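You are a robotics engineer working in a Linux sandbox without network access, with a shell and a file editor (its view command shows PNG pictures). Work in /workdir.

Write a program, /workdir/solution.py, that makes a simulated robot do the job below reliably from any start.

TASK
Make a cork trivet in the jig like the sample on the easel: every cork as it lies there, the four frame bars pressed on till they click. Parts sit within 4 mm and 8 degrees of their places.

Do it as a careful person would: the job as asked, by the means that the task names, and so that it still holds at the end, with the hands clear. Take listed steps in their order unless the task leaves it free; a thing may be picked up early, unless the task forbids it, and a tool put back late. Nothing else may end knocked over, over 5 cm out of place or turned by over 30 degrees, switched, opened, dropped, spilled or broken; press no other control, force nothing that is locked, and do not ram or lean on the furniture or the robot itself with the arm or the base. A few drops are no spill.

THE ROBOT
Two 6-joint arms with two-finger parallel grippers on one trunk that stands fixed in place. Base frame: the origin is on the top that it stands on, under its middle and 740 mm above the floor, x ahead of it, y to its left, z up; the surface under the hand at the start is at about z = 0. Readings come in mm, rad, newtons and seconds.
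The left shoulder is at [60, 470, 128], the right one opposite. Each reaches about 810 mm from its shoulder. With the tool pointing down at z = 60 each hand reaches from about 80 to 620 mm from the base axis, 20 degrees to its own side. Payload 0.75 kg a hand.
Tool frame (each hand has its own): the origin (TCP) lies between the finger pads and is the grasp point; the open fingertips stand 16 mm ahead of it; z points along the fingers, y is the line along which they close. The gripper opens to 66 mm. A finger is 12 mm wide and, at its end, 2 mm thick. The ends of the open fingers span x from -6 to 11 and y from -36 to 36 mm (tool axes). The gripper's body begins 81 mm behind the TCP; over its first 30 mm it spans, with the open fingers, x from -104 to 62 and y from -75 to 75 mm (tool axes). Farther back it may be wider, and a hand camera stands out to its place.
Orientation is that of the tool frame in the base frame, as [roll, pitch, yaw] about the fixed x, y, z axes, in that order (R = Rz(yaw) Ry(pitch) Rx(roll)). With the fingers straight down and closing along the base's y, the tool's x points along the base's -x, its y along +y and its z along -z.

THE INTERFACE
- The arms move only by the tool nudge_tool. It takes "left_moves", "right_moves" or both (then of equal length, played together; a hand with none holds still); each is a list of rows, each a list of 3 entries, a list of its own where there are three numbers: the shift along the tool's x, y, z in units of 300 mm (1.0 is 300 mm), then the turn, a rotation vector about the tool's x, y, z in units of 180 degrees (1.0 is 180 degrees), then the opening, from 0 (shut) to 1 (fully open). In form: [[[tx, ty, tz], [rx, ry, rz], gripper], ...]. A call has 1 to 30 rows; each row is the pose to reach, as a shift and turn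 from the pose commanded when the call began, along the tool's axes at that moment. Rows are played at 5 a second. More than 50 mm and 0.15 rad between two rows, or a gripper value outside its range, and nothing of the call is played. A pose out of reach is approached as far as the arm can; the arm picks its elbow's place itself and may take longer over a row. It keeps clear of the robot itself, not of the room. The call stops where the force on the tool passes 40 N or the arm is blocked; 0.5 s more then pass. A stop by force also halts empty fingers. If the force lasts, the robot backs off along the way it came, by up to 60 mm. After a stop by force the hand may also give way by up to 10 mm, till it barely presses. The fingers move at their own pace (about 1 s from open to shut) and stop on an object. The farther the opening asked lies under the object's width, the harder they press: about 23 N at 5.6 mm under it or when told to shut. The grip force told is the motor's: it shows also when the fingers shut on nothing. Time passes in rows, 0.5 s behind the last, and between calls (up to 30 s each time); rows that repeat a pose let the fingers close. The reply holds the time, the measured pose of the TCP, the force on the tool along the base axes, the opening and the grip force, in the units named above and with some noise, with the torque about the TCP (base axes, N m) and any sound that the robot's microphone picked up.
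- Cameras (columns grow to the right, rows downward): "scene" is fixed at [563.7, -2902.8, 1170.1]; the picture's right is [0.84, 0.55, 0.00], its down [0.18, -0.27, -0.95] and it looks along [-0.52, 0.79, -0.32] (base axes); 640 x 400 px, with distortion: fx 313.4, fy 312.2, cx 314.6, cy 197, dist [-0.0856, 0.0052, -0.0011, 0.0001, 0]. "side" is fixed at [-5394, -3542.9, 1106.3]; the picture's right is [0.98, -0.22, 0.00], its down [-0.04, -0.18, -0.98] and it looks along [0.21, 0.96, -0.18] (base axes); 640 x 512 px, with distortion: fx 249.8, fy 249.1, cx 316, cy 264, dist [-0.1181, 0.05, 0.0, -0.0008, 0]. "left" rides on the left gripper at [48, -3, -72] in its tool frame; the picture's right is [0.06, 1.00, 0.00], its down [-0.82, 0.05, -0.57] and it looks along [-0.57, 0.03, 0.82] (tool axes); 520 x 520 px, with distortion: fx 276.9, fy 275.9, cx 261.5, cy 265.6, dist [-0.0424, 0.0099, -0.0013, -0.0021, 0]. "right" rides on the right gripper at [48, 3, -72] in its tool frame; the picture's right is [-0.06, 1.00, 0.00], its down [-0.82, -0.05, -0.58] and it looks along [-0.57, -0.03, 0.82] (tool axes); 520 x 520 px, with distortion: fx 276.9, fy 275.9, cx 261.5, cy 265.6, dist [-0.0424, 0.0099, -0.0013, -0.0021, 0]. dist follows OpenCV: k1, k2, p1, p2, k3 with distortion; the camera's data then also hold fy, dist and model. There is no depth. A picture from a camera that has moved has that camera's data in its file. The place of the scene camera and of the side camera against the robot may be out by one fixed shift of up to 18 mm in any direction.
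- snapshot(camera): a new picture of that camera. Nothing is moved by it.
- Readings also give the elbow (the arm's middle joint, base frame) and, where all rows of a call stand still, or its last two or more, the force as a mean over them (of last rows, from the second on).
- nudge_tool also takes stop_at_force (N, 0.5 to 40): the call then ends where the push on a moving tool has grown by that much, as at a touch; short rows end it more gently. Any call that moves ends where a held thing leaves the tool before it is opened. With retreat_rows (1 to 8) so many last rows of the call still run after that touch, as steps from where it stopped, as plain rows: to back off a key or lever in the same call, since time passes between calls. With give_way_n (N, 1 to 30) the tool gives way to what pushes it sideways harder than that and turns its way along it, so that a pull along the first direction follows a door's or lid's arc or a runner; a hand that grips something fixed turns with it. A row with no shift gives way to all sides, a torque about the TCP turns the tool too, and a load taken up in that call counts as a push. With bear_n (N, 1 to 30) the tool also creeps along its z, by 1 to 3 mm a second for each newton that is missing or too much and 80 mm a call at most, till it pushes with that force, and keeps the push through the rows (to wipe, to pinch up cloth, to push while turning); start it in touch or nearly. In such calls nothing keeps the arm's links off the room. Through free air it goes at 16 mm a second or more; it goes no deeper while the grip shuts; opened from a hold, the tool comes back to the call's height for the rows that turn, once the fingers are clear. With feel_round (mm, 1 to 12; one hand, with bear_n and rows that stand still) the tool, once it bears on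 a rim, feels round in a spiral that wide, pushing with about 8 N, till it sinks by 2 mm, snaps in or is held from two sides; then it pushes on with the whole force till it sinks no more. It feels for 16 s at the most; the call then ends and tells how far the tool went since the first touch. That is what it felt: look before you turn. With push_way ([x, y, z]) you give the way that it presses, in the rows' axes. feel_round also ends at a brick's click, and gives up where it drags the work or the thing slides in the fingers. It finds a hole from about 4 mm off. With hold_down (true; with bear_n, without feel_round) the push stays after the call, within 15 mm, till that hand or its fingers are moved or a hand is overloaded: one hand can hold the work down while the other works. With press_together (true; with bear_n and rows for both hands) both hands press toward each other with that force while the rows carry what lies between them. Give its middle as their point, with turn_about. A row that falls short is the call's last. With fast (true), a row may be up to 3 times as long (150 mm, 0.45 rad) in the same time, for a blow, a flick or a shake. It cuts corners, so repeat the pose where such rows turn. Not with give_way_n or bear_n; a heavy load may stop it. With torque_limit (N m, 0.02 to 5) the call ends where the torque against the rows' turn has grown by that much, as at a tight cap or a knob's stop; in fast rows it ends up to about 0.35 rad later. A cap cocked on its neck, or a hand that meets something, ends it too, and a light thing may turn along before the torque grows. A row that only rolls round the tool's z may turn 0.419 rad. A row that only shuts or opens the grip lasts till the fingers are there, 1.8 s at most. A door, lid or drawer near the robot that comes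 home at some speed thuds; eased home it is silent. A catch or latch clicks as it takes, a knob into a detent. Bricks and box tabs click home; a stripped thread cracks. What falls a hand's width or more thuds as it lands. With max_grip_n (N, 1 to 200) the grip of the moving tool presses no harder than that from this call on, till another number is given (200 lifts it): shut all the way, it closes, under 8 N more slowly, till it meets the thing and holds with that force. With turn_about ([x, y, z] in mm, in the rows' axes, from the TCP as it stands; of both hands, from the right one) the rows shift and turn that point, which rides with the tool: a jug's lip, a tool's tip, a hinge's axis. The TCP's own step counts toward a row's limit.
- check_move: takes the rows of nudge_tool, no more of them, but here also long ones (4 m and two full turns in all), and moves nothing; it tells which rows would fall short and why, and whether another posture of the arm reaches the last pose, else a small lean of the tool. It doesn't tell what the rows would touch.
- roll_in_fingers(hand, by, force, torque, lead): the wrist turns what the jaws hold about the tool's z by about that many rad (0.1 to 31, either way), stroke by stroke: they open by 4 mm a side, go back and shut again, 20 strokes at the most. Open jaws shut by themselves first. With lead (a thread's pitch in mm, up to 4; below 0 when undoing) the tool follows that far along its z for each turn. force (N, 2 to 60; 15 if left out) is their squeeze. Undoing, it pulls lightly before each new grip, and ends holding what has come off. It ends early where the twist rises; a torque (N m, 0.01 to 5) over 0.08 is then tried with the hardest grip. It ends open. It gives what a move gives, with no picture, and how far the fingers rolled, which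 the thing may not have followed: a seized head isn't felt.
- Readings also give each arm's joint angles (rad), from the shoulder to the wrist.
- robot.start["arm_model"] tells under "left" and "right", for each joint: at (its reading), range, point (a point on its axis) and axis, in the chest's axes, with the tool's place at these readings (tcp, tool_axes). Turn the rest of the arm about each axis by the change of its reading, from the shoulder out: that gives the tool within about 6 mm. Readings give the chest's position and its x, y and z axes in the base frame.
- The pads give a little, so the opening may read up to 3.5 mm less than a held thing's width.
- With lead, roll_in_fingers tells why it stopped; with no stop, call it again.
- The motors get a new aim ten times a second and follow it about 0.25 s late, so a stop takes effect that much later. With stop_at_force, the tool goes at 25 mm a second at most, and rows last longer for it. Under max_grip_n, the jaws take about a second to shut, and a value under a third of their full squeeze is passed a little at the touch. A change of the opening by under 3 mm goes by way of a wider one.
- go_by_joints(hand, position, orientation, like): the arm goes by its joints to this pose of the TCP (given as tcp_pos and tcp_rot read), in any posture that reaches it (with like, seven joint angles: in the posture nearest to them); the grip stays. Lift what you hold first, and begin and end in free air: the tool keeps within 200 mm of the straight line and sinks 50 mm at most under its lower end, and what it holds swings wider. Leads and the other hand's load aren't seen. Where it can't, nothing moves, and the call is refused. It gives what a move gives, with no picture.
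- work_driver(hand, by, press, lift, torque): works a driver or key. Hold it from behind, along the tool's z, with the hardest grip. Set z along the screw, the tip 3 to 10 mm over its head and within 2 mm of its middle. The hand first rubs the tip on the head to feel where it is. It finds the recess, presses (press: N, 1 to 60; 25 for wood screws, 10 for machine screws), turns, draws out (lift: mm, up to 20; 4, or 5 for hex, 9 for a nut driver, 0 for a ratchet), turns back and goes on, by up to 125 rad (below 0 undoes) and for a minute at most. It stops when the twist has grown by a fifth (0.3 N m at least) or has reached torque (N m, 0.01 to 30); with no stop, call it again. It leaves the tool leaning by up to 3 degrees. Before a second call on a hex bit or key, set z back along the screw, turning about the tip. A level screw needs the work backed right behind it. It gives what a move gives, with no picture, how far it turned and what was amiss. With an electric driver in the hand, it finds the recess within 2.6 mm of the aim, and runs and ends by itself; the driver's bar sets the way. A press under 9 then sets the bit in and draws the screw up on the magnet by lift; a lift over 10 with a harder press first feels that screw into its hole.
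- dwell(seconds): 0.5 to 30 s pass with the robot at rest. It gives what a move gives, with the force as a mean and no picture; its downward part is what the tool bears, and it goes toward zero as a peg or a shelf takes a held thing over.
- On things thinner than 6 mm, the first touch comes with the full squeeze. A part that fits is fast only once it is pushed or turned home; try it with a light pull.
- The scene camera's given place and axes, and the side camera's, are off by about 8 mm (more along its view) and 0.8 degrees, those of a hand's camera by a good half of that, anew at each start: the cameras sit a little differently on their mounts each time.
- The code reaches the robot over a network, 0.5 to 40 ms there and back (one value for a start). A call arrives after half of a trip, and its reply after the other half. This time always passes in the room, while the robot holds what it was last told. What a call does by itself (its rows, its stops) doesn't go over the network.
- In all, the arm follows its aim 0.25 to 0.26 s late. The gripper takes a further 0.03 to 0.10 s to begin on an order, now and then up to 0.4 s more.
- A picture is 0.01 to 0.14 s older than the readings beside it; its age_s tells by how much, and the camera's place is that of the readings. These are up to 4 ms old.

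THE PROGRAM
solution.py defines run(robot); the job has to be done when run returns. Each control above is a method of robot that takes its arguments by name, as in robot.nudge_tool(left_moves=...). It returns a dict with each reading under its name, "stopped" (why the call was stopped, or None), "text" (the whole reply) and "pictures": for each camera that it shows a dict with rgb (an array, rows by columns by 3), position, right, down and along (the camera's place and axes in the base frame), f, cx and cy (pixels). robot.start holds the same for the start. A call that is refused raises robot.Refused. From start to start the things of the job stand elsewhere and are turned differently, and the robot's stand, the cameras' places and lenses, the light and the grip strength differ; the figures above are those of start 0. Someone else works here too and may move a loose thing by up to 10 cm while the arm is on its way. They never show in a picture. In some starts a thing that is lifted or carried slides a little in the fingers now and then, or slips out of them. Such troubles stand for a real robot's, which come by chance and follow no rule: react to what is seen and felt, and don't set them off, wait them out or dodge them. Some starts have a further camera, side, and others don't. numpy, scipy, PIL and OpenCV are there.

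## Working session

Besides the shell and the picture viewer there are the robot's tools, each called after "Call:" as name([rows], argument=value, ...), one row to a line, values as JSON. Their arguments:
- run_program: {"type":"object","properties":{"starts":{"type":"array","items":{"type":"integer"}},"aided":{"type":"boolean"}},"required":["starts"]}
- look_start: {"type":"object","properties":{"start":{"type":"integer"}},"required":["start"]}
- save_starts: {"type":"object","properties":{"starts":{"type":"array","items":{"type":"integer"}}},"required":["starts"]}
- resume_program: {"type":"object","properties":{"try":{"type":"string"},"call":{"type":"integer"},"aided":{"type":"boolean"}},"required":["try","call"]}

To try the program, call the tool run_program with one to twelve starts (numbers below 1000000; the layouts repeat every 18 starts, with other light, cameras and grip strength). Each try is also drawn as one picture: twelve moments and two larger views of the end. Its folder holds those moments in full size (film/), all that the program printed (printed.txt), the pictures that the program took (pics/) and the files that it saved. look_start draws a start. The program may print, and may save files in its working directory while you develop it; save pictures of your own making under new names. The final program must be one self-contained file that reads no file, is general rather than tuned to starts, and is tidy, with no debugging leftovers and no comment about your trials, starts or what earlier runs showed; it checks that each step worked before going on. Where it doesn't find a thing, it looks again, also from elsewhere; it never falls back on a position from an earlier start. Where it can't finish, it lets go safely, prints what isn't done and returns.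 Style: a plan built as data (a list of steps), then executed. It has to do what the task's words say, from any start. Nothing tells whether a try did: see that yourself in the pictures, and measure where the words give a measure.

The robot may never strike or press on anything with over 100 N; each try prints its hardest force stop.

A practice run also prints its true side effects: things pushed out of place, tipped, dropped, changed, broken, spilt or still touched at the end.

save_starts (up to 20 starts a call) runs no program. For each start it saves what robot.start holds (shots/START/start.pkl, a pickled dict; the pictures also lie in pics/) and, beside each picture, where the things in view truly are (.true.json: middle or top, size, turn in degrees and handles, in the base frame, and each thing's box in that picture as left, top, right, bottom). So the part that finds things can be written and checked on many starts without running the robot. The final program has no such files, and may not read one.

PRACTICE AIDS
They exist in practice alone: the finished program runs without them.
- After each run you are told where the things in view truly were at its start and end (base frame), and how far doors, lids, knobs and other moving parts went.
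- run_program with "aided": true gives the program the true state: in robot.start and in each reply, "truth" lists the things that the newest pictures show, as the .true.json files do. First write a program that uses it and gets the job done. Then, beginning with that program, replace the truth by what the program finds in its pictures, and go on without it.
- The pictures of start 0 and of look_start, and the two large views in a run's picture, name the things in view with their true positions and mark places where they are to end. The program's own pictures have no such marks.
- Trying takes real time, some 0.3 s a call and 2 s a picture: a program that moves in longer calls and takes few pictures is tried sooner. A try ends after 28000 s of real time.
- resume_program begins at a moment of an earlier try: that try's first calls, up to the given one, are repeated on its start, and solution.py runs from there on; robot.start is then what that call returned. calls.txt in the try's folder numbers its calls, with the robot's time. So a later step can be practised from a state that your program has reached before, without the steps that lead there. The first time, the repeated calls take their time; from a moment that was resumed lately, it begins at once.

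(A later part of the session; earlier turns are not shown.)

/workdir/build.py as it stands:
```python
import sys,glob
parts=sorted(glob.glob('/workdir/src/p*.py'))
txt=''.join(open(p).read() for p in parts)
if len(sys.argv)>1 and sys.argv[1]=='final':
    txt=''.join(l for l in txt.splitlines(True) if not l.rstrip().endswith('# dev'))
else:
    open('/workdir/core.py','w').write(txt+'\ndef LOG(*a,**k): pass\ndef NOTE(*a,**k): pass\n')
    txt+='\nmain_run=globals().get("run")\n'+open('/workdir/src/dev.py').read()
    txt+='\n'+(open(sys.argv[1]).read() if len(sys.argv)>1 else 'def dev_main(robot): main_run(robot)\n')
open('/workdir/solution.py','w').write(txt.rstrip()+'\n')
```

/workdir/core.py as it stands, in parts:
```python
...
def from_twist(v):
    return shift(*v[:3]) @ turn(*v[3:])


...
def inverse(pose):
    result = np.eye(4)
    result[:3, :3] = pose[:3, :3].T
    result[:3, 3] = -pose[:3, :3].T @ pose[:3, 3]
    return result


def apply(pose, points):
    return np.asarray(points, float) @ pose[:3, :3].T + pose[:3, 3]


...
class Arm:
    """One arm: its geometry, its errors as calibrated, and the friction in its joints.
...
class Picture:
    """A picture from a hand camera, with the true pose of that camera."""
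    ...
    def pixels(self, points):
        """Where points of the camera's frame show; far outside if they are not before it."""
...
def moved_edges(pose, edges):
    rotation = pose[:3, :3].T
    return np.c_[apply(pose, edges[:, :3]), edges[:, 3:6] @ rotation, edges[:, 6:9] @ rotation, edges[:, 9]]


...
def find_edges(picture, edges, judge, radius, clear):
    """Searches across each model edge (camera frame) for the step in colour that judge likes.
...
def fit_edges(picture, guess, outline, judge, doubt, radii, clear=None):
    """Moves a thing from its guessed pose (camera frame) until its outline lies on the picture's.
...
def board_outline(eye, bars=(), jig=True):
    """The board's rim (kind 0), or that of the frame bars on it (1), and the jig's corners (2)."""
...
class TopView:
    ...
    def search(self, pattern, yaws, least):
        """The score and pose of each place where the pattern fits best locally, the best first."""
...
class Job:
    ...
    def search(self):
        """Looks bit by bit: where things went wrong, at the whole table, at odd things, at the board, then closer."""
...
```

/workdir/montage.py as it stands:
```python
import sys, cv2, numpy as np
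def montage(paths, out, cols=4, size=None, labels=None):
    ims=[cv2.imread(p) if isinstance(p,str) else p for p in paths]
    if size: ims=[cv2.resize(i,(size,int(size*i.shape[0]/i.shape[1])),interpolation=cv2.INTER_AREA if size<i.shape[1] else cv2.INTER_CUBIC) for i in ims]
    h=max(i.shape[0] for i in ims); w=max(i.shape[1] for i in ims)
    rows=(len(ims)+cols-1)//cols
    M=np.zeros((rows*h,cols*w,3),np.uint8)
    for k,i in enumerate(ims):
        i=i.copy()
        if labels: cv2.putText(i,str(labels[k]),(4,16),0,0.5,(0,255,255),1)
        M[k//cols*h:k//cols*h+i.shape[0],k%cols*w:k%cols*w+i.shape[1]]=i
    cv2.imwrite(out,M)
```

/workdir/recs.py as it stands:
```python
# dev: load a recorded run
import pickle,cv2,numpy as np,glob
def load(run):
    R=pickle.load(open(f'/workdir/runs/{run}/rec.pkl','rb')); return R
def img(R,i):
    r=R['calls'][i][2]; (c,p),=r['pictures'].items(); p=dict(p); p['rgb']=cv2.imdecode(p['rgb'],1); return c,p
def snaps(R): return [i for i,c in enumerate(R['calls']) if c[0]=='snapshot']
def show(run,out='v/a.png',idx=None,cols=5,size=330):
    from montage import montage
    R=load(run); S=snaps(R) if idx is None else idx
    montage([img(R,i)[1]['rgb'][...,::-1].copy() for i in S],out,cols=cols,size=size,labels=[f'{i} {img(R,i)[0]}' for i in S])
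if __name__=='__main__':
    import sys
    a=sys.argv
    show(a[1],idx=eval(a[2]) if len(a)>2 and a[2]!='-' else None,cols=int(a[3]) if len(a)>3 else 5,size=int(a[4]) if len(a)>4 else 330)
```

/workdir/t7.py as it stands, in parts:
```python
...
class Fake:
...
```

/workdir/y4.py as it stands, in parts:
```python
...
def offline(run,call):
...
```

```bash
cd /workdir; for r in 038_start489 038_start548; do echo == $r; n=$(grep -n "not seen sitting" runs/$r/log.txt | head -1 | cut -d: -f1); sed -n "$((n-16)),$((n+2))p" runs/$r/log.txt | cut -c1-150; grep -nE "audit|STEP (sett|press)|TROUB" runs/$r/log.txt | tail -14| cut -c1-120; done; python - <<'E'
from recs import *
R=load('038_start1066')
for i in (322,351,376,943,len(R['calls'])-1):
    j=max(k for k in range(i+1) if isinstance(R['calls'][k][2],dict) and R['calls'][k][2].get('truth'))
    print(i,j,[(t['name'][:9],np.round(t['centre'],1).tolist()) for t in R['calls'][j][2]['truth'] if 'gold' in t['name'] or 'board' in t['name']])
c,p=img(R,331); print({k:v for k,v in p.items() if k!='rgb'})
c,p=img(R,997); print({k:v for k,v in p.items() if k!='rgb'})
E
```

```text
== 038_start489
[331 467s]     settle 0 [-0.47 -0.12 -1.16]
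[332 468s]   gripped 16.90 [-0.24 -0.59 -1.46]
[334 470s]   measure short 18 [0.78 0.95  nan 1.   0.92 0.54] [ 1.28 -0.13 -0.21  0.   -0.03 -0.  ]
[337 476s]   measure short 18 [0.85 0.78  nan 1.   0.96 0.46] [-0.35  0.08  1.03  0.    0.02  0.  ]
[337 476s]   board 66 12 [ 0.98  0.87  1.08  0.   -0.   -0.  ] [16.91 11.57]
[339 478s]     settle 0 [0.37 0.43 0.76]
[340 478s]   measure short 18 [0.75 0.95  nan 1.   0.96 0.46] [-0.29  0.02  0.86  0.    0.02  0.  ]
[340 478s]   board 36 0 [-0.41 -0.76 -0.17  0.   -0.    0.  ] [17.52  4.9 ]
[341 480s]     settle 0 [-0.51 -0.61  0.17]
[342 481s]     settle 1 [-0.51 -0.41  0.27]
[345 492s]   measure short 18 [0.78 1.   1.   1.   0.58 0.46] [-0.94  0.13  2.51 -0.   -0.01  0.01]
[345 492s]   bar at 1.30 [-1.83 -0.19 11.21 -0.01  0.   -0.  ] 11.28
[350 498s]   board 70 52 [0.94 1.55 1.   0.   0.   0.  ] [15.24 12.55]
[353 505s]   board 62 30 [-0.37  0.94  0.72  0.    0.    0.  ] [ 8.34 13.19]
[355 508s]   board 98 40 [0.14 0.55 0.61 0.   0.   0.  ] [10.62 13.4 ]
[358 515s]   board 40 40 [-0.37  0.09  0.16 -0.    0.    0.  ] [12.22 14.03]
[358 515s] TROUBLE the part is not seen sitting in its place
[362 521s]   noted 
[364 527s]   noted 
306:[302 422s]   audit 13 0
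307:[302 422s] STEP setting the left bar on its pegs short
324:[325 457s] STEP setting the right bar on its pegs short
345:[358 515s] TROUBLE the part is not seen sitting in its place
407:[378 568s]   audit 14 0
408:[378 568s] STEP setting the right bar on its pegs short
468:[403 619s]   audit 14 0
485:[427 658s] STEP setting the far bar on its pegs long
503:[452 703s] STEP setting the near bar on its pegs long
520:[476 742s] STEP pressing the near bar home long
526:[483 752s] STEP pressing the far bar home long
532:[490 763s] STEP pressing the right bar home short
538:[497 773s] STEP pressing the left bar home short
586:[511 796s]   audit 17 0
== 038_start548
[330 454s]   measure short 1 [1.   0.96  nan 1.   1.   1.  ] [ 0.26  0.07 -0.19 -0.   -0.   -0.  ]
[331 456s]     settle 0 [-0.34 -0.07 -0.61]
[332 457s]   gripped 16.90 [-0.01  0.1  -1.38]
[334 459s]   measure short 1 [1.   0.98  nan 1.   1.   0.75] [ 1.14 -0.1   1.17 -0.   -0.01 -0.  ]
[337 463s]   measure short 1 [0.97 0.97  nan 1.   1.   1.  ] [-0.08  0.02  0.03 -0.   -0.    0.  ]
[337 463s]   board 60 19 [2.12 0.79 0.04 0.   0.   0.  ] [18.38 11.11]
[339 466s]     settle 0 [-0.63 -0.77 -0.9 ]
[340 466s]   measure short 1 [0.78 0.97  nan 1.   1.   0.96] [-0.33  0.01  0.35 -0.    0.    0.  ]
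[340 466s]   board 36 0 [ 0.32 -0.97  0.03  0.    0.    0.  ] [17.52  4.93]
[341 467s]     settle 0 [0.21 0.41 0.41]
[344 479s]   measure short 1 [0.95 0.98  nan 1.   1.   1.  ] [-0.2   0.12  0.64 -0.   -0.01  0.  ]
[344 479s]   bar at 1.30 [-2.85 -1.6  11.85 -0.01 -0.01  0.  ] 12.06
[349 484s]   board 48 40 [ 2.53  0.45  0.28  0.01 -0.01  0.  ] [15.07 11.26]
[352 490s]   board 25 60 [ 0.92 -0.68  0.95  0.   -0.01 -0.01] [ 8.01 14.5 ]
[354 493s]   board 67 40 [ 0.95  0.67  0.46  0.01 -0.    0.  ] [10.49  9.85]
[357 500s]   board 41 40 [ 1.88 -1.29 -2.34 -0.   -0.   -0.01] [10.   11.78]
[357 500s] TROUBLE the part is not seen sitting in its place
[361 506s]   noted 
[363 512s]   noted 
303:[301 407s]   audit 13 0
304:[301 407s] STEP setting the left bar on its pegs short
322:[325 444s] STEP setting the right bar on its pegs short
342:[357 500s] TROUBLE the part is not seen sitting in its place
398:[376 549s]   audit 14 0
399:[376 549s] STEP setting the right bar on its pegs short
455:[399 591s]   audit 14 0
475:[425 632s] STEP setting the far bar on its pegs long
492:[450 672s] STEP setting the near bar on its pegs long
509:[473 709s] STEP pressing the near bar home long
515:[480 720s] STEP pressing the far bar home long
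521:[487 731s] STEP pressing the right bar home short
527:[494 741s] STEP pressing the left bar home short
577:[508 765s]   audit 17 0
322 322 [('gold capp', [181.0, 17.0, 14.0])]
351 351 [('gold capp', [330.0, 165.0, 14.0])]
376 376 [('gold capp', [320.0, 46.0, 22.0])]
943 943 [('gold capp', [320.0, 46.0, 22.0])]
1405 1405 [('gold capp', [322.0, 48.0, 22.0])]
{'position': array([284.9,  71.8, 159.7]), 'right': array([ 0.6621,  0.7468, -0.0635]), 'down': array([ 0.627 , -0.5055,  0.5927]), 'along': array([ 0.4105, -0.4323, -0.8028]), 'f': 276.9, 'cx': 261.5, 'cy': 265.6, 'fy': 275.9, 'dist': array([-0.0424,  0.0099, -0.0013, -0.0021,  0.    ]), 'model': 'radial', 'age_s': 0.035}
{'position': array([ 414.8, -337.4,  140.5]), 'right': array([ 0.9399,  0.3395, -0.0379]), 'down': array([ 0.2859, -0.7208,  0.6314]), 'along': array([ 0.1871, -0.6042, -0.7746]), 'f': 276.9, 'cx': 261.5, 'cy': 265.6, 'fy': 275.9, 'dist': array([-0.0424,  0.0099, -0.0013, -0.0021,  0.    ]), 'model': 'radial', 'age_s': 0.04}
```

```bash
cd /workdir; cat > g7.py <<'E'
import sys,numpy as np, core as C, offline
from core import *
from recs import *
from scipy.optimize import least_squares
for run in sys.argv[1:]:
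    R=load(run); rb=offline.Fake(); rb.start=R['start']; arms={h:Arm(rb,h) for h in('left','right')}
    def pic(i):
        c,p=img(R,i); rb.pic=p
        j=max(k for k in range(i) if isinstance(R['calls'][k][2],dict) and c+'_opening' in R['calls'][k][2])
        arms[c].reading=R['calls'][j][2]; return Picture(arms[c])
    st=[n for n in R['notes'] if n['tag']=='state'][1]
    for k,h in enumerate(('left','right')): arms[h].errors=st['errors'][k]
    obs={'left':[],'right':[]}
    for i in snaps(R):
        if i>st['call']: break
        p=pic(i); g=inverse(p.pose)@st['board']
        fit=fit_edges(p,g,board_outline,judge_board,[4,4,4,.02,.02,.02],(8,5,3,2))
        if fit.matched.sum()<100: continue
        e=board_outline(inverse(fit.pose)[:3,3])
        found,across,usable,vis=find_edges(p,moved_edges(fit.pose,e),judge_board,2,1-p.fingers)
        obs[p.arm.side].append((p,fit.pose,e[usable],found[usable],across[usable]))
    for h in obs:
        O=obs[h]; f0=O[0][0].focal.copy(); m0=O[0][0].middle.copy()
        def res(v):
            r=[]
            for k,(p,pose,e,found,across) in enumerate(O):
                p.focal=f0*(1+v[0]); p.middle=m0+v[1:3]*100
                r.append(np.sum((p.pixels(apply(pose@from_twist(v[3+6*k:9+6*k]*[10,10,10,.05,.05,.05]),e[:,:3]))-found)*across,1))
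            return np.concatenate(r)
        v0=np.zeros(3+6*len(O)); s=least_squares(res,v0,loss='soft_l1',f_scale=0.3)
        cov=np.linalg.inv(s.jac.T@s.jac)*0.3**2
        print(run,h,len(O),f0,'f err %.3f +- %.3f'%(s.x[0],cov[0,0]**.5),'c',np.round(s.x[1:3]*100,1),'mount',np.round(arms[h].errors[9:12],1),'rms',np.round([np.median(abs(res(v0))),np.median(abs(s.fun))],3))
E
python build.py >/dev/null; time python g7.py 038_start1066 038_start489 038_start548 038_start334 038_start509 038_start525; grep -h "bar at" runs/03[238]*/log.txt | sed 's/.*bar at//' | tr -d '[]' | awk '{printf "%s %5.1f %5.1f %5.1f\n",$1,$2,$3,$8}' | sort -k4 -n | awk '{printf "%s | ", $0; if (NR%5==0) print ""}'
```

```text
038_start1066 left 7 [276.9 275.9] f err -0.040 +- 0.006 c [-0.6 -8.1] mount [  2.2   1.5 -12.4] rms [0.27 0.27]
038_start1066 right 7 [276.9 275.9] f err 0.000 +- 0.003 c [-0.7 -1.4] mount [ 2.9  0.4 -4.6] rms [0.21 0.23]
038_start489 left 9 [276.9 275.9] f err -0.037 +- 0.007 c [-0.3 -8.1] mount [-2.3 -0.5  3.4] rms [0.23 0.23]
038_start489 right 7 [276.9 275.9] f err -0.000 +- 0.002 c [-0.6 -2.1] mount [-0.9  0.4 -1.8] rms [0.25 0.24]
038_start548 left 7 [276.9 275.9] f err -0.004 +- 0.007 c [-1.  -2.2] mount [-4.1 -1.9 -1. ] rms [0.29 0.3 ]
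038_start548 right 7 [276.9 275.9] f err -0.016 +- 0.005 c [ 0.1 -3.9] mount [ 2.  -3.6 -6.5] rms [0.32 0.33]
038_start334 left 7 [276.9 275.9] f err -0.010 +- 0.004 c [-0.5 -4.2] mount [-1.8 -2.9  1.6] rms [0.33 0.34]
038_start334 right 9 [276.9 275.9] f err 0.010 +- 0.006 c [-0.2 -0.3] mount [-0.6  0.9 -5.6] rms [0.33 0.35]
038_start509 left 8 [276.9 275.9] f err -0.024 +- 0.006 c [ 0.4 -5.6] mount [-2.4  2.8  1.9] rms [0.26 0.25]
038_start509 right 6 [276.9 275.9] f err -0.012 +- 0.003 c [-1.1 -2.9] mount [-0.3 -0.6 -1.6] rms [0.27 0.28]
038_start525 left 9 [276.9 275.9] f err -0.022 +- 0.007 c [-0.6 -5.3] mount [ 3.4  0.5 -9.7] rms [0.24 0.23]
038_start525 right 6 [276.9 275.9] f err 0.002 +- 0.003 c [-0.5 -1.6] mount [-3.4  2.8 -2. ] rms [0.23 0.24]
1.30   1.1  -0.4   3.6 | 1.30  -0.6   0.4   6.0 | 1.30  -1.0   0.6   6.0 | 1.30   1.3   0.3   6.3 | 1.30  -0.6   0.0   6.5 | 
1.30  -0.5   0.0   6.6 | 1.30  -0.7  -0.6   6.6 | 1.30  -0.1  -1.2   6.9 | 1.30  -0.2  -0.1   6.9 | 1.30  -1.0   0.1   7.1 | 
1.30   0.2  -0.6   7.2 | 1.30  -0.4   0.1   7.2 | 1.30   0.2  -0.7   7.3 | 1.30   1.5  -0.3   7.3 | 1.30   0.1   0.8   7.4 | 
1.30   0.1   0.1   7.5 | 1.30   0.5  -0.1   7.5 | 2.00  -0.4   0.6   7.5 | 1.30   0.6  -0.8   7.7 | 1.30   1.1   0.1   7.7 | 
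1.30  -0.2   0.7   7.8 | 1.30  -1.0   0.2   7.9 | 1.30   0.4  -0.4   8.1 | 1.30  -0.1   0.4   8.1 | 1.30   0.2   0.2   8.2 | 
1.30  -0.0   0.0   8.2 | 1.30  -0.4   0.7   8.2 | 1.30  -0.8   0.2   8.2 | 1.30   0.2  -0.0   8.3 | 1.30   0.7   0.0   8.3 | 
1.30  -0.7  -0.1   8.4 | 1.30   0.2   0.7   8.6 | 1.30   0.8  -0.3   8.7 | 2.00  -0.1   0.0   8.7 | 1.30   0.2  -0.2   8.8 | 
1.30   0.4  -0.4   8.8 | 1.30   0.9  -1.9   8.8 | 1.30   0.7  -1.5   9.0 | 1.30   0.8  -0.0   9.0 | 1.30  -0.0  -0.6   9.1 | 
1.30  -0.4   0.3   9.1 | 1.30  -0.3   0.1   9.2 | 2.00  -0.8   0.3   9.2 | 1.30   0.7  -0.8   9.3 | 2.00   0.6   0.1   9.3 | 
1.30   0.0   1.0   9.4 | 1.30   0.1  -0.3   9.4 | 1.30   0.2  -1.0   9.4 | 1.30  -0.5  -0.6   9.4 | 1.30   0.2  -0.1   9.5 | 
1.30   0.2  -0.4   9.5 | 1.30   0.3  -0.6   9.5 | 1.30  -2.0  -0.0   9.5 | 1.30   0.6   0.7   9.6 | 1.30   0.9  -1.0   9.6 | 
1.30   0.7  -0.4   9.7 | 1.30   1.1   1.3   9.7 | 1.30  -0.1   0.1   9.7 | 1.30  -0.5   0.6   9.7 | 1.30  -0.7  -0.5   9.7 | 
1.30   0.1   0.2   9.9 | 1.30   0.5  -0.2   9.9 | 1.30   0.6  -0.4  10.0 | 2.00   0.6  -1.0  10.1 | 1.30   0.8   0.6  10.3 | 
1.30  -0.7  -0.3  10.3 | 2.00   1.2  -0.3  10.4 | 1.30  -0.0   0.3  10.6 | 1.30  -0.5  -0.1  10.6 | 2.00  -1.5  -0.4  10.8 | 
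1.30   0.1   0.4  11.0 | 1.30  -1.8  -0.2  11.3 | 2.00   1.1  -0.2  11.6 | 1.30  -2.9  -1.6  12.1 | 1.30   1.3   0.1  13.1 | 
1.30   2.6   0.8  13.9 | 1.30   2.6   1.8  14.3 | 1.30   3.4   1.0  14.3 | 2.00  -1.4  -3.1  14.3 | 1.30  -3.0  -0.5  14.4 | 
1.30   2.9   1.0  14.7 | 1.30  -2.3  -0.6  15.0 | 1.30   2.3   1.9  16.0 | 1.30  -1.7   0.1  16.3 | 1.30   1.2   0.8  16.5 | 
1.30   2.5   1.4  16.6 | 2.00   2.7   3.6  16.8 | 1.30   1.6   1.6  17.0 | 1.30   1.6   1.6  17.1 | 2.00   2.2   1.9  17.1 | 
1.30   1.6   1.6  17.2 | 2.00   2.1   2.9  17.3 | 1.30   1.9   2.5  17.4 | 2.00   1.5   2.2  17.5 | 2.00   2.8   2.3  17.6 | 
1.30   2.0   0.6  18.3 | 2.00   2.3   2.4  18.3 | 2.00   1.2   1.5  18.7 | 1.30   2.4   1.7  19.8 | 2.00   3.0   1.5  19.8 | 
2.00   0.6   1.7  20.2 | 1.30   5.0   1.0  26.2 | 1.30  -3.0  -1.2  28.8 | 2.00  -2.5  -1.1  31.2 | 
real	0m8.699s
user	0m12.170s
sys	0m0.368s
```

```bash
cd /workdir; python - <<'E'
from recs import *
from montage import montage
ims=[];lab=[]
for run,idx in (('038_start489',(345,350,353,355,358)),('038_start548',(344,349,352,354,357)),('038_start1066',(1196,1201,1203,1205,1208))):
    R=load(run)
    for i in idx:
        c,p=img(R,i); ims.append(p['rgb'][...,::-1].copy()); lab.append(f'{run[9:]} {i} {c}')
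    i=idx[2]
    print(run,[(t['name'],np.round(t['centre'],1).tolist()) for t in R['calls'][i][2]['truth'] if 'bar' in t['name']])
montage(ims,'v/a.png',cols=5,size=400,labels=lab)
E
sed -n '/^\[1208/,$p' runs/038_start1066/log.txt | grep -E "STEP|TROUB|audit|bar at|press|touch|move|stray" | cut -c1-150
```

```text
038_start489 [('long frame bar', [345.0, 438.0, 8.0]), ('long frame bar', [532.0, 349.0, 8.0]), ('short frame bar', [320.0, 170.0, 17.0])]
038_start548 [('long frame bar', [500.0, 236.0, 8.0]), ('short frame bar', [275.0, -69.0, 31.0]), ('short frame bar', [271.0, 70.0, 17.0])]
038_start1066 [('long frame bar', [390.0, 49.0, 22.0]), ('long frame bar', [403.0, 259.0, 8.0]), ('short frame bar', [320.0, -20.0, 17.0])]
[1208 2651s] TROUBLE the part is not seen sitting in its place
[1219 2681s]   stray bar long 0.88 [399.87 269.69  11.68   1.56  -0.05]
[1219 2681s]   stray long [399.87 269.69  11.68]
[1227 2703s]   audit 15 0
[1227 2703s] STEP setting the far bar on its pegs long
[1227 2703s]   move left 0.05 False [399.87 269.69  11.68] 0.88
[1242 2728s]   move left 1.94 True [180.  80.   8.] 1.00
[1265 2764s]   bar at 1.30 [ 4.99  0.96 22.81  0.01 -0.06 -0.  ] 26.20
[1268 2776s]   bar at 2.00 [ 0.64  1.74 18.72  0.02 -0.03 -0.  ] 20.24
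[1280 2796s]   bar at 1.30 [ 2.05  0.55 16.87  0.01 -0.02 -0.  ] 18.27
[1283 2808s]   bar at 2.00 [ 1.17  1.47 17.19  0.01 -0.03 -0.  ] 18.71
[1294 2826s]   bar at 1.30 [ 2.39  1.71 18.5   0.01 -0.02  0.  ] 19.84
[1297 2838s]   bar at 2.00 [ 2.98  1.54 18.51  0.01 -0.02 -0.  ] 19.77
[1298 2840s] TROUBLE the bar does not go onto its pegs
[1317 2880s]   stray bar long 0.72 [388.7   57.82  22.7    1.59   0.14]
[1325 2903s]   audit 16 0
[1325 2903s] STEP setting the near bar on its pegs long
[1325 2903s]   move left 0.16 True [396. 272.   8.] 1.00
[1345 2941s]   bar at 1.30 [-2.01 -0.04  9.22 -0.    0.01 -0.  ] 9.53
[1350 2946s] STEP pressing the near bar home long
[1356 2954s]   touch [ 0.9  -1.89  4.27]
[1357 2955s]   press 8 [ 1.29 -2.98  2.48] [2.9, -5.5, 22.0] 2
[1358 2957s] STEP pressing the far bar home long
[1364 2972s]   touch [-0.75 -0.04  4.91]
[1365 2973s]   press 8 [-0.34 -0.68  2.61] [1.2, -3.6, 20.5] 2
[1366 2975s]   press 16 [ 2.03 -3.53  2.41] [-1.5, 2.3, 26.0] 2
[1367 2977s] STEP pressing the right bar home short
[1374 2986s]   touch [0.48 0.03 5.02]
[1375 2987s]   press 8 [ 0.98 -0.56  3.69] [3.0, -6.1, 21.9] 3
[1376 2989s] TROUBLE the bar has not clicked
[1385 3007s]   audit 17 0
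[1385 3007s] STEP pressing the right bar home short
[1392 3017s]   touch [-0.46  0.55  6.01]
[1393 3018s]   press 8 [-0.03 -0.39  3.53] [4.1, -6.9, 21.2] 2
[1394 3020s]   press 16 [-0.08 -0.38  3.36] [1.7, -1.0, 25.6] 2
[1395 3022s] TROUBLE the bar has not clicked
[1403 3035s]   audit 17 0
```

View /workdir/v/a.png

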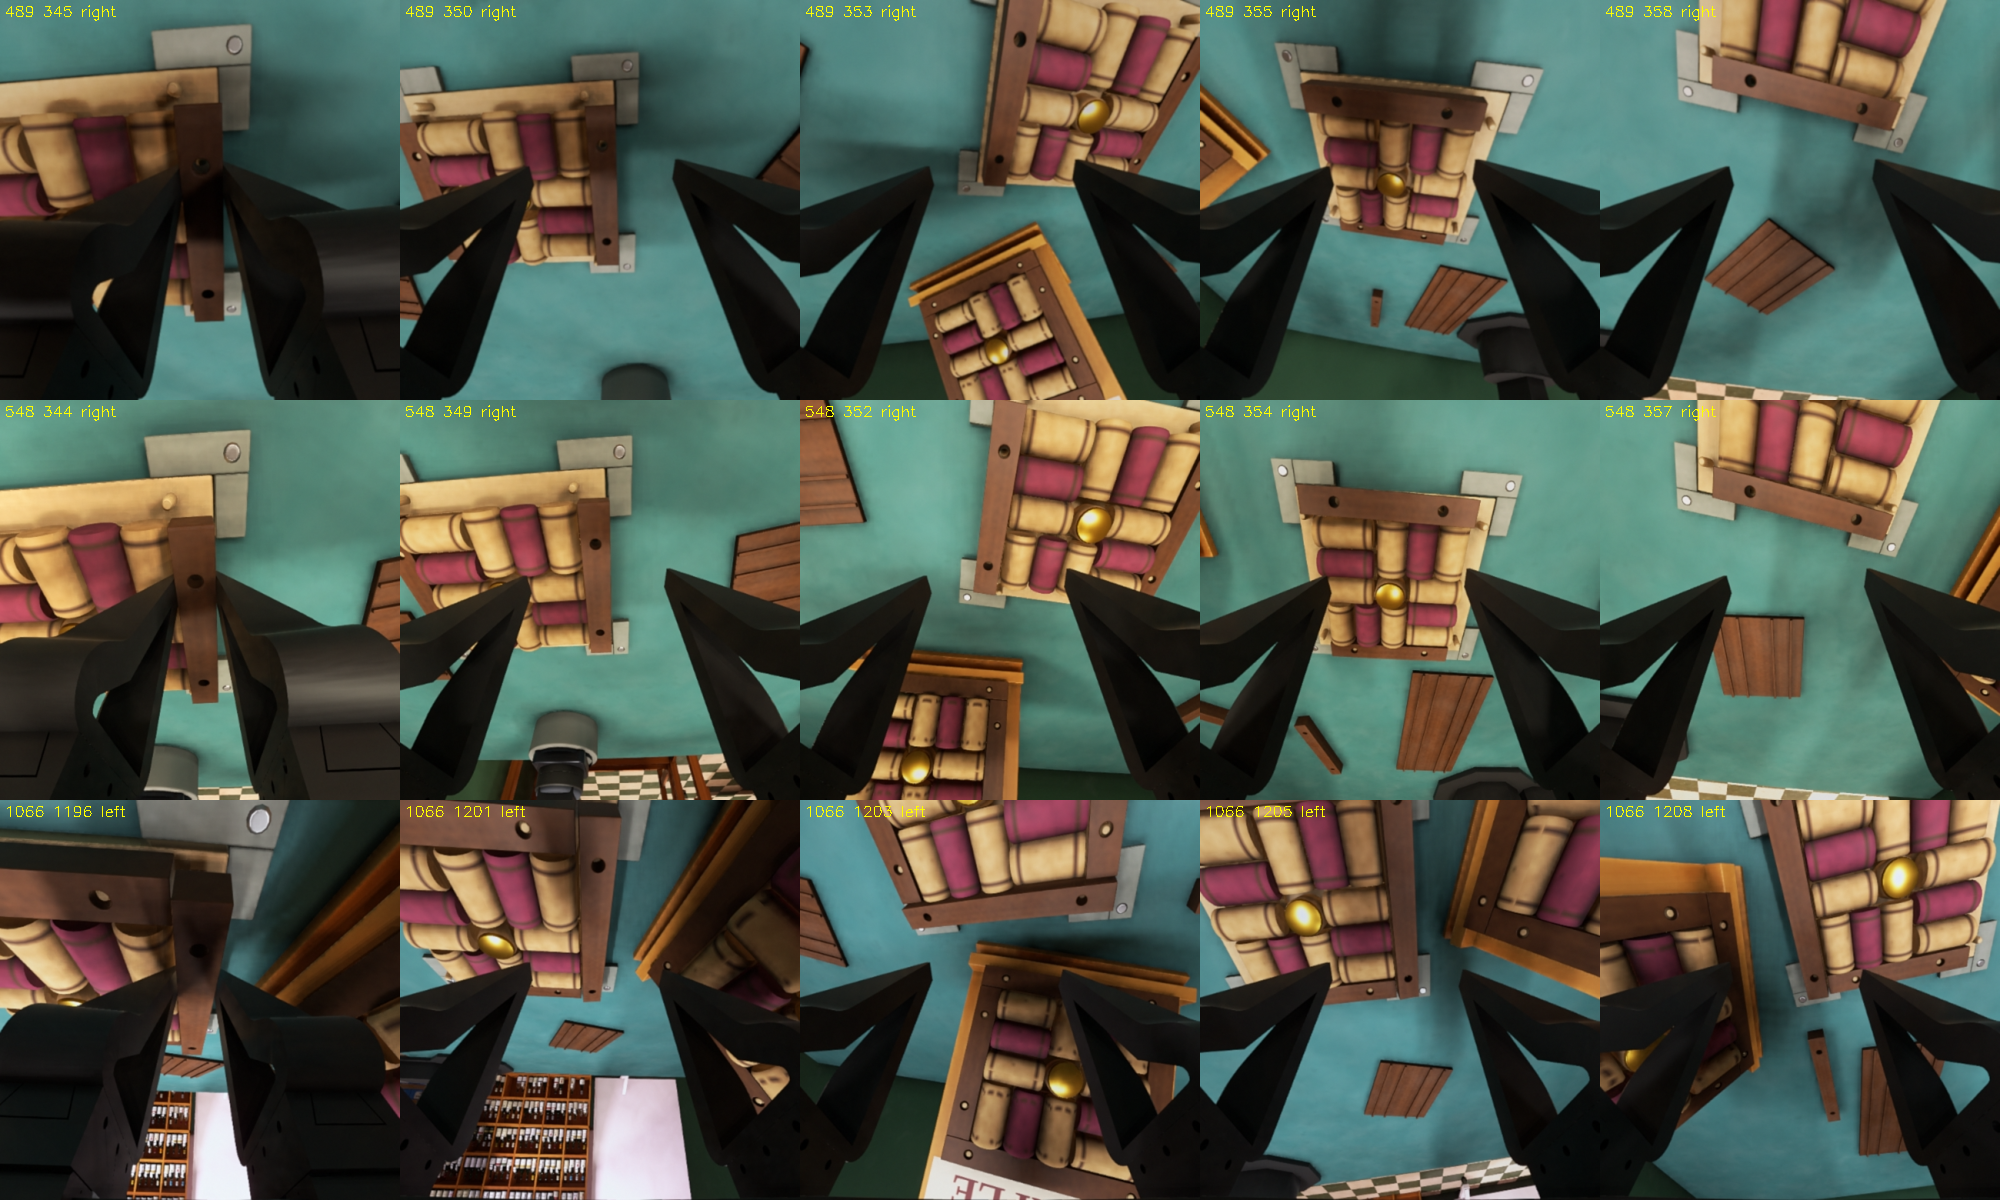

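```bash
cd /workdir; sed -n 110,226p src/p2_arm.py; python - <<'E'
from recs import *
import re
R=load('038_start1066')
for i,c in enumerate(R['calls']):
    if i>940 and isinstance(c[2],dict):
        t=c[2].get('text','')
        m=[l for l in t.split('\n') if re.search('sound|click|pop|thud',l,re.I)]
        if m and not all('none' in l.lower() for l in m): print(i,m)
for i in (1364,1374,1385,1392,1403):
    j=max(k for k in range(i+1) if isinstance(R['calls'][k][2],dict) and R['calls'][k][2].get('truth'))
    print(i,j,[(t['name'][:5],t['centre']) for t in R['calls'][j][2]['truth'] if 'bar' in t['name'] or 'gold' in t['name'] or abs(t['centre'][1]-12)<8])
E
```

```text
            moves = [[(s[:3] / 300).tolist(), (s[3:] / np.pi).tolist(), float(self.grip)]
                     for s in steps[:count]]
            self.reading = self.robot.nudge_tool(**{self.side + "_moves": moves})
            self.command, rows = rows[count - 1], rows[count:]
            heard = str(self.reading.get("heard"))
            self.clicks += heard.count("snap") + heard.count("click") - heard.count("pop")
            faults = [why for name, why in self.reading.items() if name == "stopped" or "out of reach" in name]
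            if any(faults):
                self.command, self.in_step = self.forward(self.q), False
                raise Trouble(f"the {self.side} arm fell short: {next(filter(None, faults))}")

    def get_in_step(self):
        """Sets the robot's commanded pose to a known one. Only for free air."""
        if not self.in_step:
            angles = Rotation.from_matrix(self.command[:3, :3]).as_euler("xyz")
            with suppress(self.robot.Refused):
                self.reading = self.robot.go_by_joints(
                    hand=self.side, position=self.command[:3, 3].tolist(),
                    orientation=angles.tolist(), like=self.reading[self.side + "_joint angles"])
                self.in_step = not self.reading["stopped"]

    def lead(self, q, way):
        """How far each joint's command must lead it against weight and friction."""
        band = self.band.copy()
        band[1] += SHOULDER_BAND_SLOPE * (self.spread(q)[1] - 400)
        return band[:, 0] + way * band[:, 1]

    def follow(self, path, learn=True):
        """Moves through joint angles, each joint led by as much as it needs."""
        start = self.q
        commands, behind, way = [], start, np.zeros(6)
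        for q in path:
            moving = np.abs(q - behind) > 0.0008
            way, behind = np.where(moving, np.sign(q - behind), way), np.where(moving, q, behind)
            commands.append(self.forward(q + self.lead(q, way)))
        self.send(commands)
        if learn:
            self.learn_friction(way, norm(path[-1] - start), len(path))

    def learn_friction(self, way, travel, rows):
        """A Kalman update of each joint's band from the lead at which it came to rest."""
        surprise = self.backward(self.command) - self.q - self.lead(self.q, way)
        drift = np.array([0.7, 1.5, 1.5, 1.5, 1.5, 1.5]) ** 2 / 1e6 * (0.05 + min(4 * travel, 2.0))
        noise = np.array([1.6, 3.5, 4, 2.5, 4, 3]) ** 2 / 1e6 * (1 + (10 * travel / rows) ** 2)
        for j in range(6):
            spread = self.band_spread[j] + np.diag([drift[j], drift[j] / 8])
            if way[j]:
                h = np.array([1.0, way[j]])
                gain = spread @ h / (h @ spread @ h + noise[j])
                self.band[j] += gain * np.clip(surprise[j], -0.012, 0.012)
                spread -= np.outer(gain, h @ spread)
            self.band_spread[j] = spread
        self.band[:, 1] = np.clip(self.band[:, 1], 0.0005, [0.006, 0.03, 0.012, 0.006, 0.008, 0.008])

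    def line(self, goal, step):
        """Joint angles along the straight way from here to a pose."""
        here = self.pose
        move = to_twist(inverse(here) @ goal)
        count = int(max(norm(move[:3]) / step, norm(move[3:]) / 0.08)) + 1
        return [np.clip(self.joints_for(here @ from_twist(move * (k + 1) / count)), JOINT_LOW - 0.08, JOINT_HIGH + 0.03)
                for k in range(count)]

    def slide(self, goal, step=8.0, learn=True):
        self.follow(self.line(goal, step), learn)

    def settle(self, goal, tolerance, step=8.0):
        """Slides to a pose and nudges the hand until it rests this near to it; tells how near it got."""
        for attempt in range(7):
            path = self.line(goal, 3.0 if attempt else step)
            self.follow(path + path[-1:])
            miss = norm((self.pose - goal)[:3, 3] * [1, 1, 0.4])
            LOG("    settle", attempt, (self.pose - goal)[:3, 3])  # dev
            if miss < tolerance * (1 + 0.1 * attempt) or (attempt and miss > 6):
                break
        return miss

    @staticmethod
    def spread(q):
        """A posture as waist angle, the wrist's reach and height, and the hand's three angles."""
        reach = UPPER_ARM * np.sin(q[1] + ELBOW_BEND) + FOREARM * np.sin(q[1] + q[2])
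        height = UPPER_ARM * np.cos(q[1] + ELBOW_BEND) + FOREARM * np.cos(q[1] + q[2])
        return np.array([q[0], reach, height, q[3], q[1] + q[2] + q[4], q[5]])

    def gather(self, waist, reach, height, roll, pitch, spin):
        shoulder, elbow = self.bend(reach, height)
        q = np.array([waist, shoulder, elbow, roll, pitch - shoulder - elbow, spin])
        return np.clip(q, JOINT_LOW - 0.08, JOINT_HIGH + 0.03)

    def drawn_in(self, q, reach, rise, swing):
        """This posture with the wrist raised, swung round the shoulder and no farther out than reach."""
        posture = self.spread(q) + [swing, 0, rise, 0, 0, 0]
        posture[1] = min(posture[1], reach, np.sqrt(max(LONGEST_REACH ** 2 - posture[2] ** 2, 0)))
        return self.gather(*posture)

    def sweep(self, start, end, step=32.0):
        """Joint angles along an arc round the shoulder, with the wrist's height changing evenly."""
        a, b = self.spread(start), self.spread(end)
        change = b - a
        far = norm(change * [max(a[1], b[1]), 1, 1, HAND, HAND, 0])
        count = int(max(far / step, (abs(change[5] - change[0]) + norm(change[3:5])) / 0.13)) + 1
        return [self.gather(*(a + change * (k + 1) / count)) for k in range(count)]

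    def set_opening(self, opening):
        self.grip = float(np.clip(opening / FULL_OPENING, 0, 1))
        rows = int(abs(opening - self.opening) / 13) + 2
        self.send([self.command] * rows)

    def opens_to(self, opening):
        """Opens the fingers and tells whether they got there. Hemmed in, they stop pushing outwards."""
        for _ in range(2):
            self.set_opening(opening)
            if self.opening > opening - 1.3:
                return True
        self.set_opening(self.opening)
        return False


1376 ['heard: pop']
1364 1364 [('pale ', [322.0, 13.0, 20.0]), ('red c', [298.0, 13.0, 20.0]), ('pale ', [274.0, 13.0, 20.0]), ('gold ', [321.0, 48.0, 22.0]), ('long ', [389.0, 50.0, 16.0]), ('long ', [251.0, 50.0, 16.0]), ('short', [320.0, -19.0, 17.0])]
1374 1374 [('pale ', [322.0, 13.0, 20.0]), ('red c', [298.0, 13.0, 20.0]), ('pale ', [274.0, 13.0, 20.0]), ('gold ', [322.0, 48.0, 22.0]), ('long ', [390.0, 49.0, 16.0]), ('long ', [252.0, 49.0, 16.0]), ('short', [321.0, -20.0, 17.0])]
1385 1385 [('pale ', [323.0, 13.0, 20.0]), ('red c', [298.0, 13.0, 20.0]), ('pale ', [274.0, 13.0, 20.0]), ('gold ', [322.0, 48.0, 22.0]), ('long ', [390.0, 49.0, 16.0]), ('long ', [252.0, 49.0, 16.0]), ('short', [321.0, -20.0, 16.0])]
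1392 1392 [('pale ', [323.0, 13.0, 20.0]), ('red c', [298.0, 13.0, 20.0]), ('pale ', [274.0, 13.0, 20.0]), ('gold ', [322.0, 48.0, 22.0]), ('long ', [390.0, 49.0, 16.0]), ('long ', [252.0, 49.0, 16.0]), ('short', [321.0, -20.0, 16.0])]
1403 1403 [('pale ', [323.0, 13.0, 20.0]), ('red c', [298.0, 13.0, 20.0]), ('pale ', [274.0, 13.0, 20.0]), ('gold ', [322.0, 48.0, 22.0]), ('long ', [390.0, 49.0, 16.0]), ('long ', [252.0, 49.0, 16.0]), ('short', [321.0, -20.0, 16.0])]
```

```bash
cd /workdir; cat > g8.py <<'E'
import glob,os,pickle,sys
from recs import *
for d in sorted(glob.glob('runs/0[23]*_start*')):
    if not os.path.exists(d+'/rec.pkl'): continue
    try: R=load(os.path.basename(d))
    except Exception as e: continue
    H=[(i,c[2].get('heard')) for i,c in enumerate(R['calls']) if isinstance(c[2],dict) and c[2].get('heard') and c[0]!='snapshot']
    print(os.path.basename(d),H)
E
time python g8.py 2>&1 | cut -c1-260; ls runs/038_start1066; tail -30 runs/038_start1066/printed.txt | cut -c1-300
```

```text
020_start0 [(573, 'snap'), (579, 'snap'), (590, 'snap')]
020_start1 [(526, 'snap'), (532, 'snap'), (538, 'snap'), (544, 'snap')]
020_start10 [(452, 'snap'), (459, 'snap'), (469, 'snap'), (475, 'snap')]
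020_start12 [(461, 'snap'), (467, 'snap'), (473, 'snap'), (479, 'snap')]
020_start4 [(469, 'snap'), (476, 'snap'), (482, 'snap'), (488, 'snap')]
020_start9 [(534, 'snap'), (541, 'snap'), (547, 'snap'), (554, 'snap')]
021_start11 [(468, 'snap'), (475, 'snap'), (484, 'snap'), (490, 'snap')]
021_start14 [(499, 'snap'), (505, 'snap'), (511, 'snap'), (518, 'pop, pop, pop'), (533, 'snap'), (540, 'snap'), (547, 'snap'), (555, 'pop'), (556, 'pop, pop'), (573, 'snap'), (581, 'snap'), (589, 'snap')]
021_start3 [(438, 'snap'), (444, 'snap'), (450, 'snap'), (457, 'snap'), (458, 'pop'), (488, 'snap')]
022_start0 [(557, 'snap'), (565, 'snap'), (572, 'snap')]
022_start13 [(1442, 'snap'), (1449, 'snap'), (1456, 'snap')]
022_start2 [(1121, 'snap'), (1157, 'snap'), (1531, 'snap')]
022_start5 [(560, 'snap'), (567, 'snap'), (575, 'snap'), (583, 'snap')]
022_start6 [(1121, 'snap'), (1129, 'snap'), (1136, 'snap'), (1144, 'snap')]
022_start7 [(2966, 'snap'), (2973, 'snap')]
023_start13 []
023_start15 []
023_start16 []
023_start2 [(412, 'snap')]
023_start6 []
023_start7 []
024_start0 [(1532, 'snap'), (1539, 'snap')]
024_start14 [(488, 'snap'), (495, 'snap'), (502, 'snap'), (511, 'snap')]
024_start17 [(638, 'snap'), (645, 'snap'), (653, 'snap'), (660, 'snap')]
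024_start2 [(425, 'snap'), (432, 'snap'), (439, 'snap'), (446, 'snap')]
024_start5 [(593, 'snap'), (601, 'snap'), (608, 'snap'), (615, 'snap')]
024_start6 [(593, 'snap'), (601, 'snap'), (608, 'snap'), (617, 'snap')]
025_start6 []
026_start0 []
026_start10 []
027_start0 [(486, 'snap'), (493, 'snap'), (501, 'snap'), (508, 'snap')]
027_start13 [(440, 'snap'), (449, 'snap'), (458, 'snap'), (465, 'snap')]
027_start15 [(475, 'snap'), (482, 'snap'), (489, 'snap'), (496, 'snap')]
027_start16 [(1418, 'snap'), (1425, 'snap'), (1432, 'snap')]
027_start17 [(472, 'snap'), (479, 'snap'), (486, 'snap'), (494, 'snap')]
027_start7 [(433, 'snap'), (440, 'snap'), (447, 'snap'), (454, 'snap')]
028_start16 [(489, 'snap'), (496, 'snap'), (503, 'snap'), (510, 'snap')]
028_start20 [(475, 'snap'), (482, 'snap'), (490, 'snap'), (497, 'snap')]
028_start39 [(407, 'snap'), (414, 'snap'), (421, 'snap'), (428, 'snap')]
028_start58 [(442, 'snap'), (450, 'snap'), (457, 'snap'), (464, 'snap')]
028_start77 [(461, 'snap'), (468, 'snap'), (475, 'snap'), (482, 'snap')]
028_start96 [(484, 'snap'), (491, 'snap'), (498, 'snap'), (505, 'snap')]
029_start16 []
030_start115 []
030_start134 [(555, 'snap'), (563, 'snap'), (570, 'snap'), (577, 'snap')]
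030_start153 []
030_start172 [(520, 'snap'), (527, 'snap'), (534, 'snap'), (541, 'snap')]
030_start191 []
030_start210 []
031_start115 [(563, 'snap'), (570, 'snap'), (577, 'snap'), (584, 'snap')]
031_start153 []
031_start191 [(550, 'snap'), (558, 'snap'), (567, 'snap'), (575, 'snap')]
031_start210 [(613, 'snap'), (620, 'snap'), (627, 'snap'), (634, 'snap')]
031_start229 [(576, 'snap'), (583, 'snap'), (590, 'snap'), (597, 'snap')]
031_start248 [(556, 'snap'), (563, 'snap'), (570, 'snap'), (578, 'snap')]
032_start270 [(440, 'snap'), (447, 'snap'), (455, 'snap'), (462, 'snap')]
032_start289 [(450, 'snap'), (457, 'snap'), (465, 'snap'), (472, 'snap')]
032_start315 [(489, 'snap'), (498, 'snap'), (505, 'snap'), (513, 'snap')]
032_start334 [(465, 'snap'), (473, 'snap'), (482, 'snap'), (489, 'snap')]
032_start353 [(456, 'snap'), (464, 'snap'), (473, 'snap'), (480, 'snap')]
032_start372 [(433, 'snap'), (440, 'snap'), (447, 'snap'), (454, 'snap')]
033_start393 [(456, 'snap'), (463, 'snap'), (470, 'snap'), (477, 'snap')]
033_start412 [(479, 'snap'), (486, 'snap'), (493, 'snap'), (500, 'snap')]
033_start431 [(429, 'snap'), (436, 'snap'), (446, 'snap'), (453, 'snap')]
033_start445 [(471, 'snap'), (478, 'snap'), (485, 'snap'), (493, 'snap')]
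033_start464 [(420, 'snap'), (427, 'snap'), (434, 'snap'), (441, 'snap')]
033_start470 [(432, 'snap'), (439, 'snap'), (446, 'snap'), (453, 'snap')]
035_start1066 []
036_start1066 []
037_start1066 []
038_start1066 [(1263, 'snap'), (1357, 'snap'), (1375, 'snap'), (1376, 'pop')]
038_start334 [(451, 'snap'), (460, 'snap'), (469, 'snap'), (476, 'snap')]
038_start489 [(482, 'snap'), (489, 'snap'), (496, 'snap'), (503, 'snap')]
038_start509 [(526, 'snap'), (533, 'snap'), (544, 'snap'), (551, 'snap')]
038_start525 [(438, 'snap'), (445, 'snap'), (452, 'snap'), (459, 'snap')]
038_start548 [(479, 'snap'), (486, 'snap'), (493, 'snap'), (500, 'snap')]
calls.txt
film
film.png
log.txt
pics
printed.txt
rec.pkl
solution.py
Trouble with standing the gold-capped cork: the cork does not go down into its place.
Trouble with checking the corks: to be done again: laying the inner cork of the near right quarter.
Trouble with laying the inner cork of the near right quarter: no such part is to be found.
Trouble with laying the inner cork of the near right quarter: no such part is to be found.
Trouble with laying the inner cork of the near right quarter: no such part is to be found.
Trouble with laying the inner cork of the near right quarter: no such part is to be found.
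Trouble with setting the far bar on its pegs: the bar does not go onto its pegs.
Trouble with setting the far bar on its pegs: the bar does not go onto its pegs.
Trouble with setting the far bar on its pegs: the part is not seen sitting in its place.
Trouble with setting the far bar on its pegs: the bar does not go onto its pegs.
Trouble with pressing the right bar home: the bar has not clicked.
Trouble with pressing the right bar home: the bar has not clicked.
Not done: pressing the right bar home; pressing the left bar home; checking the trivet.
real	0m8.285s
user	0m4.485s
sys	0m3.272s
```

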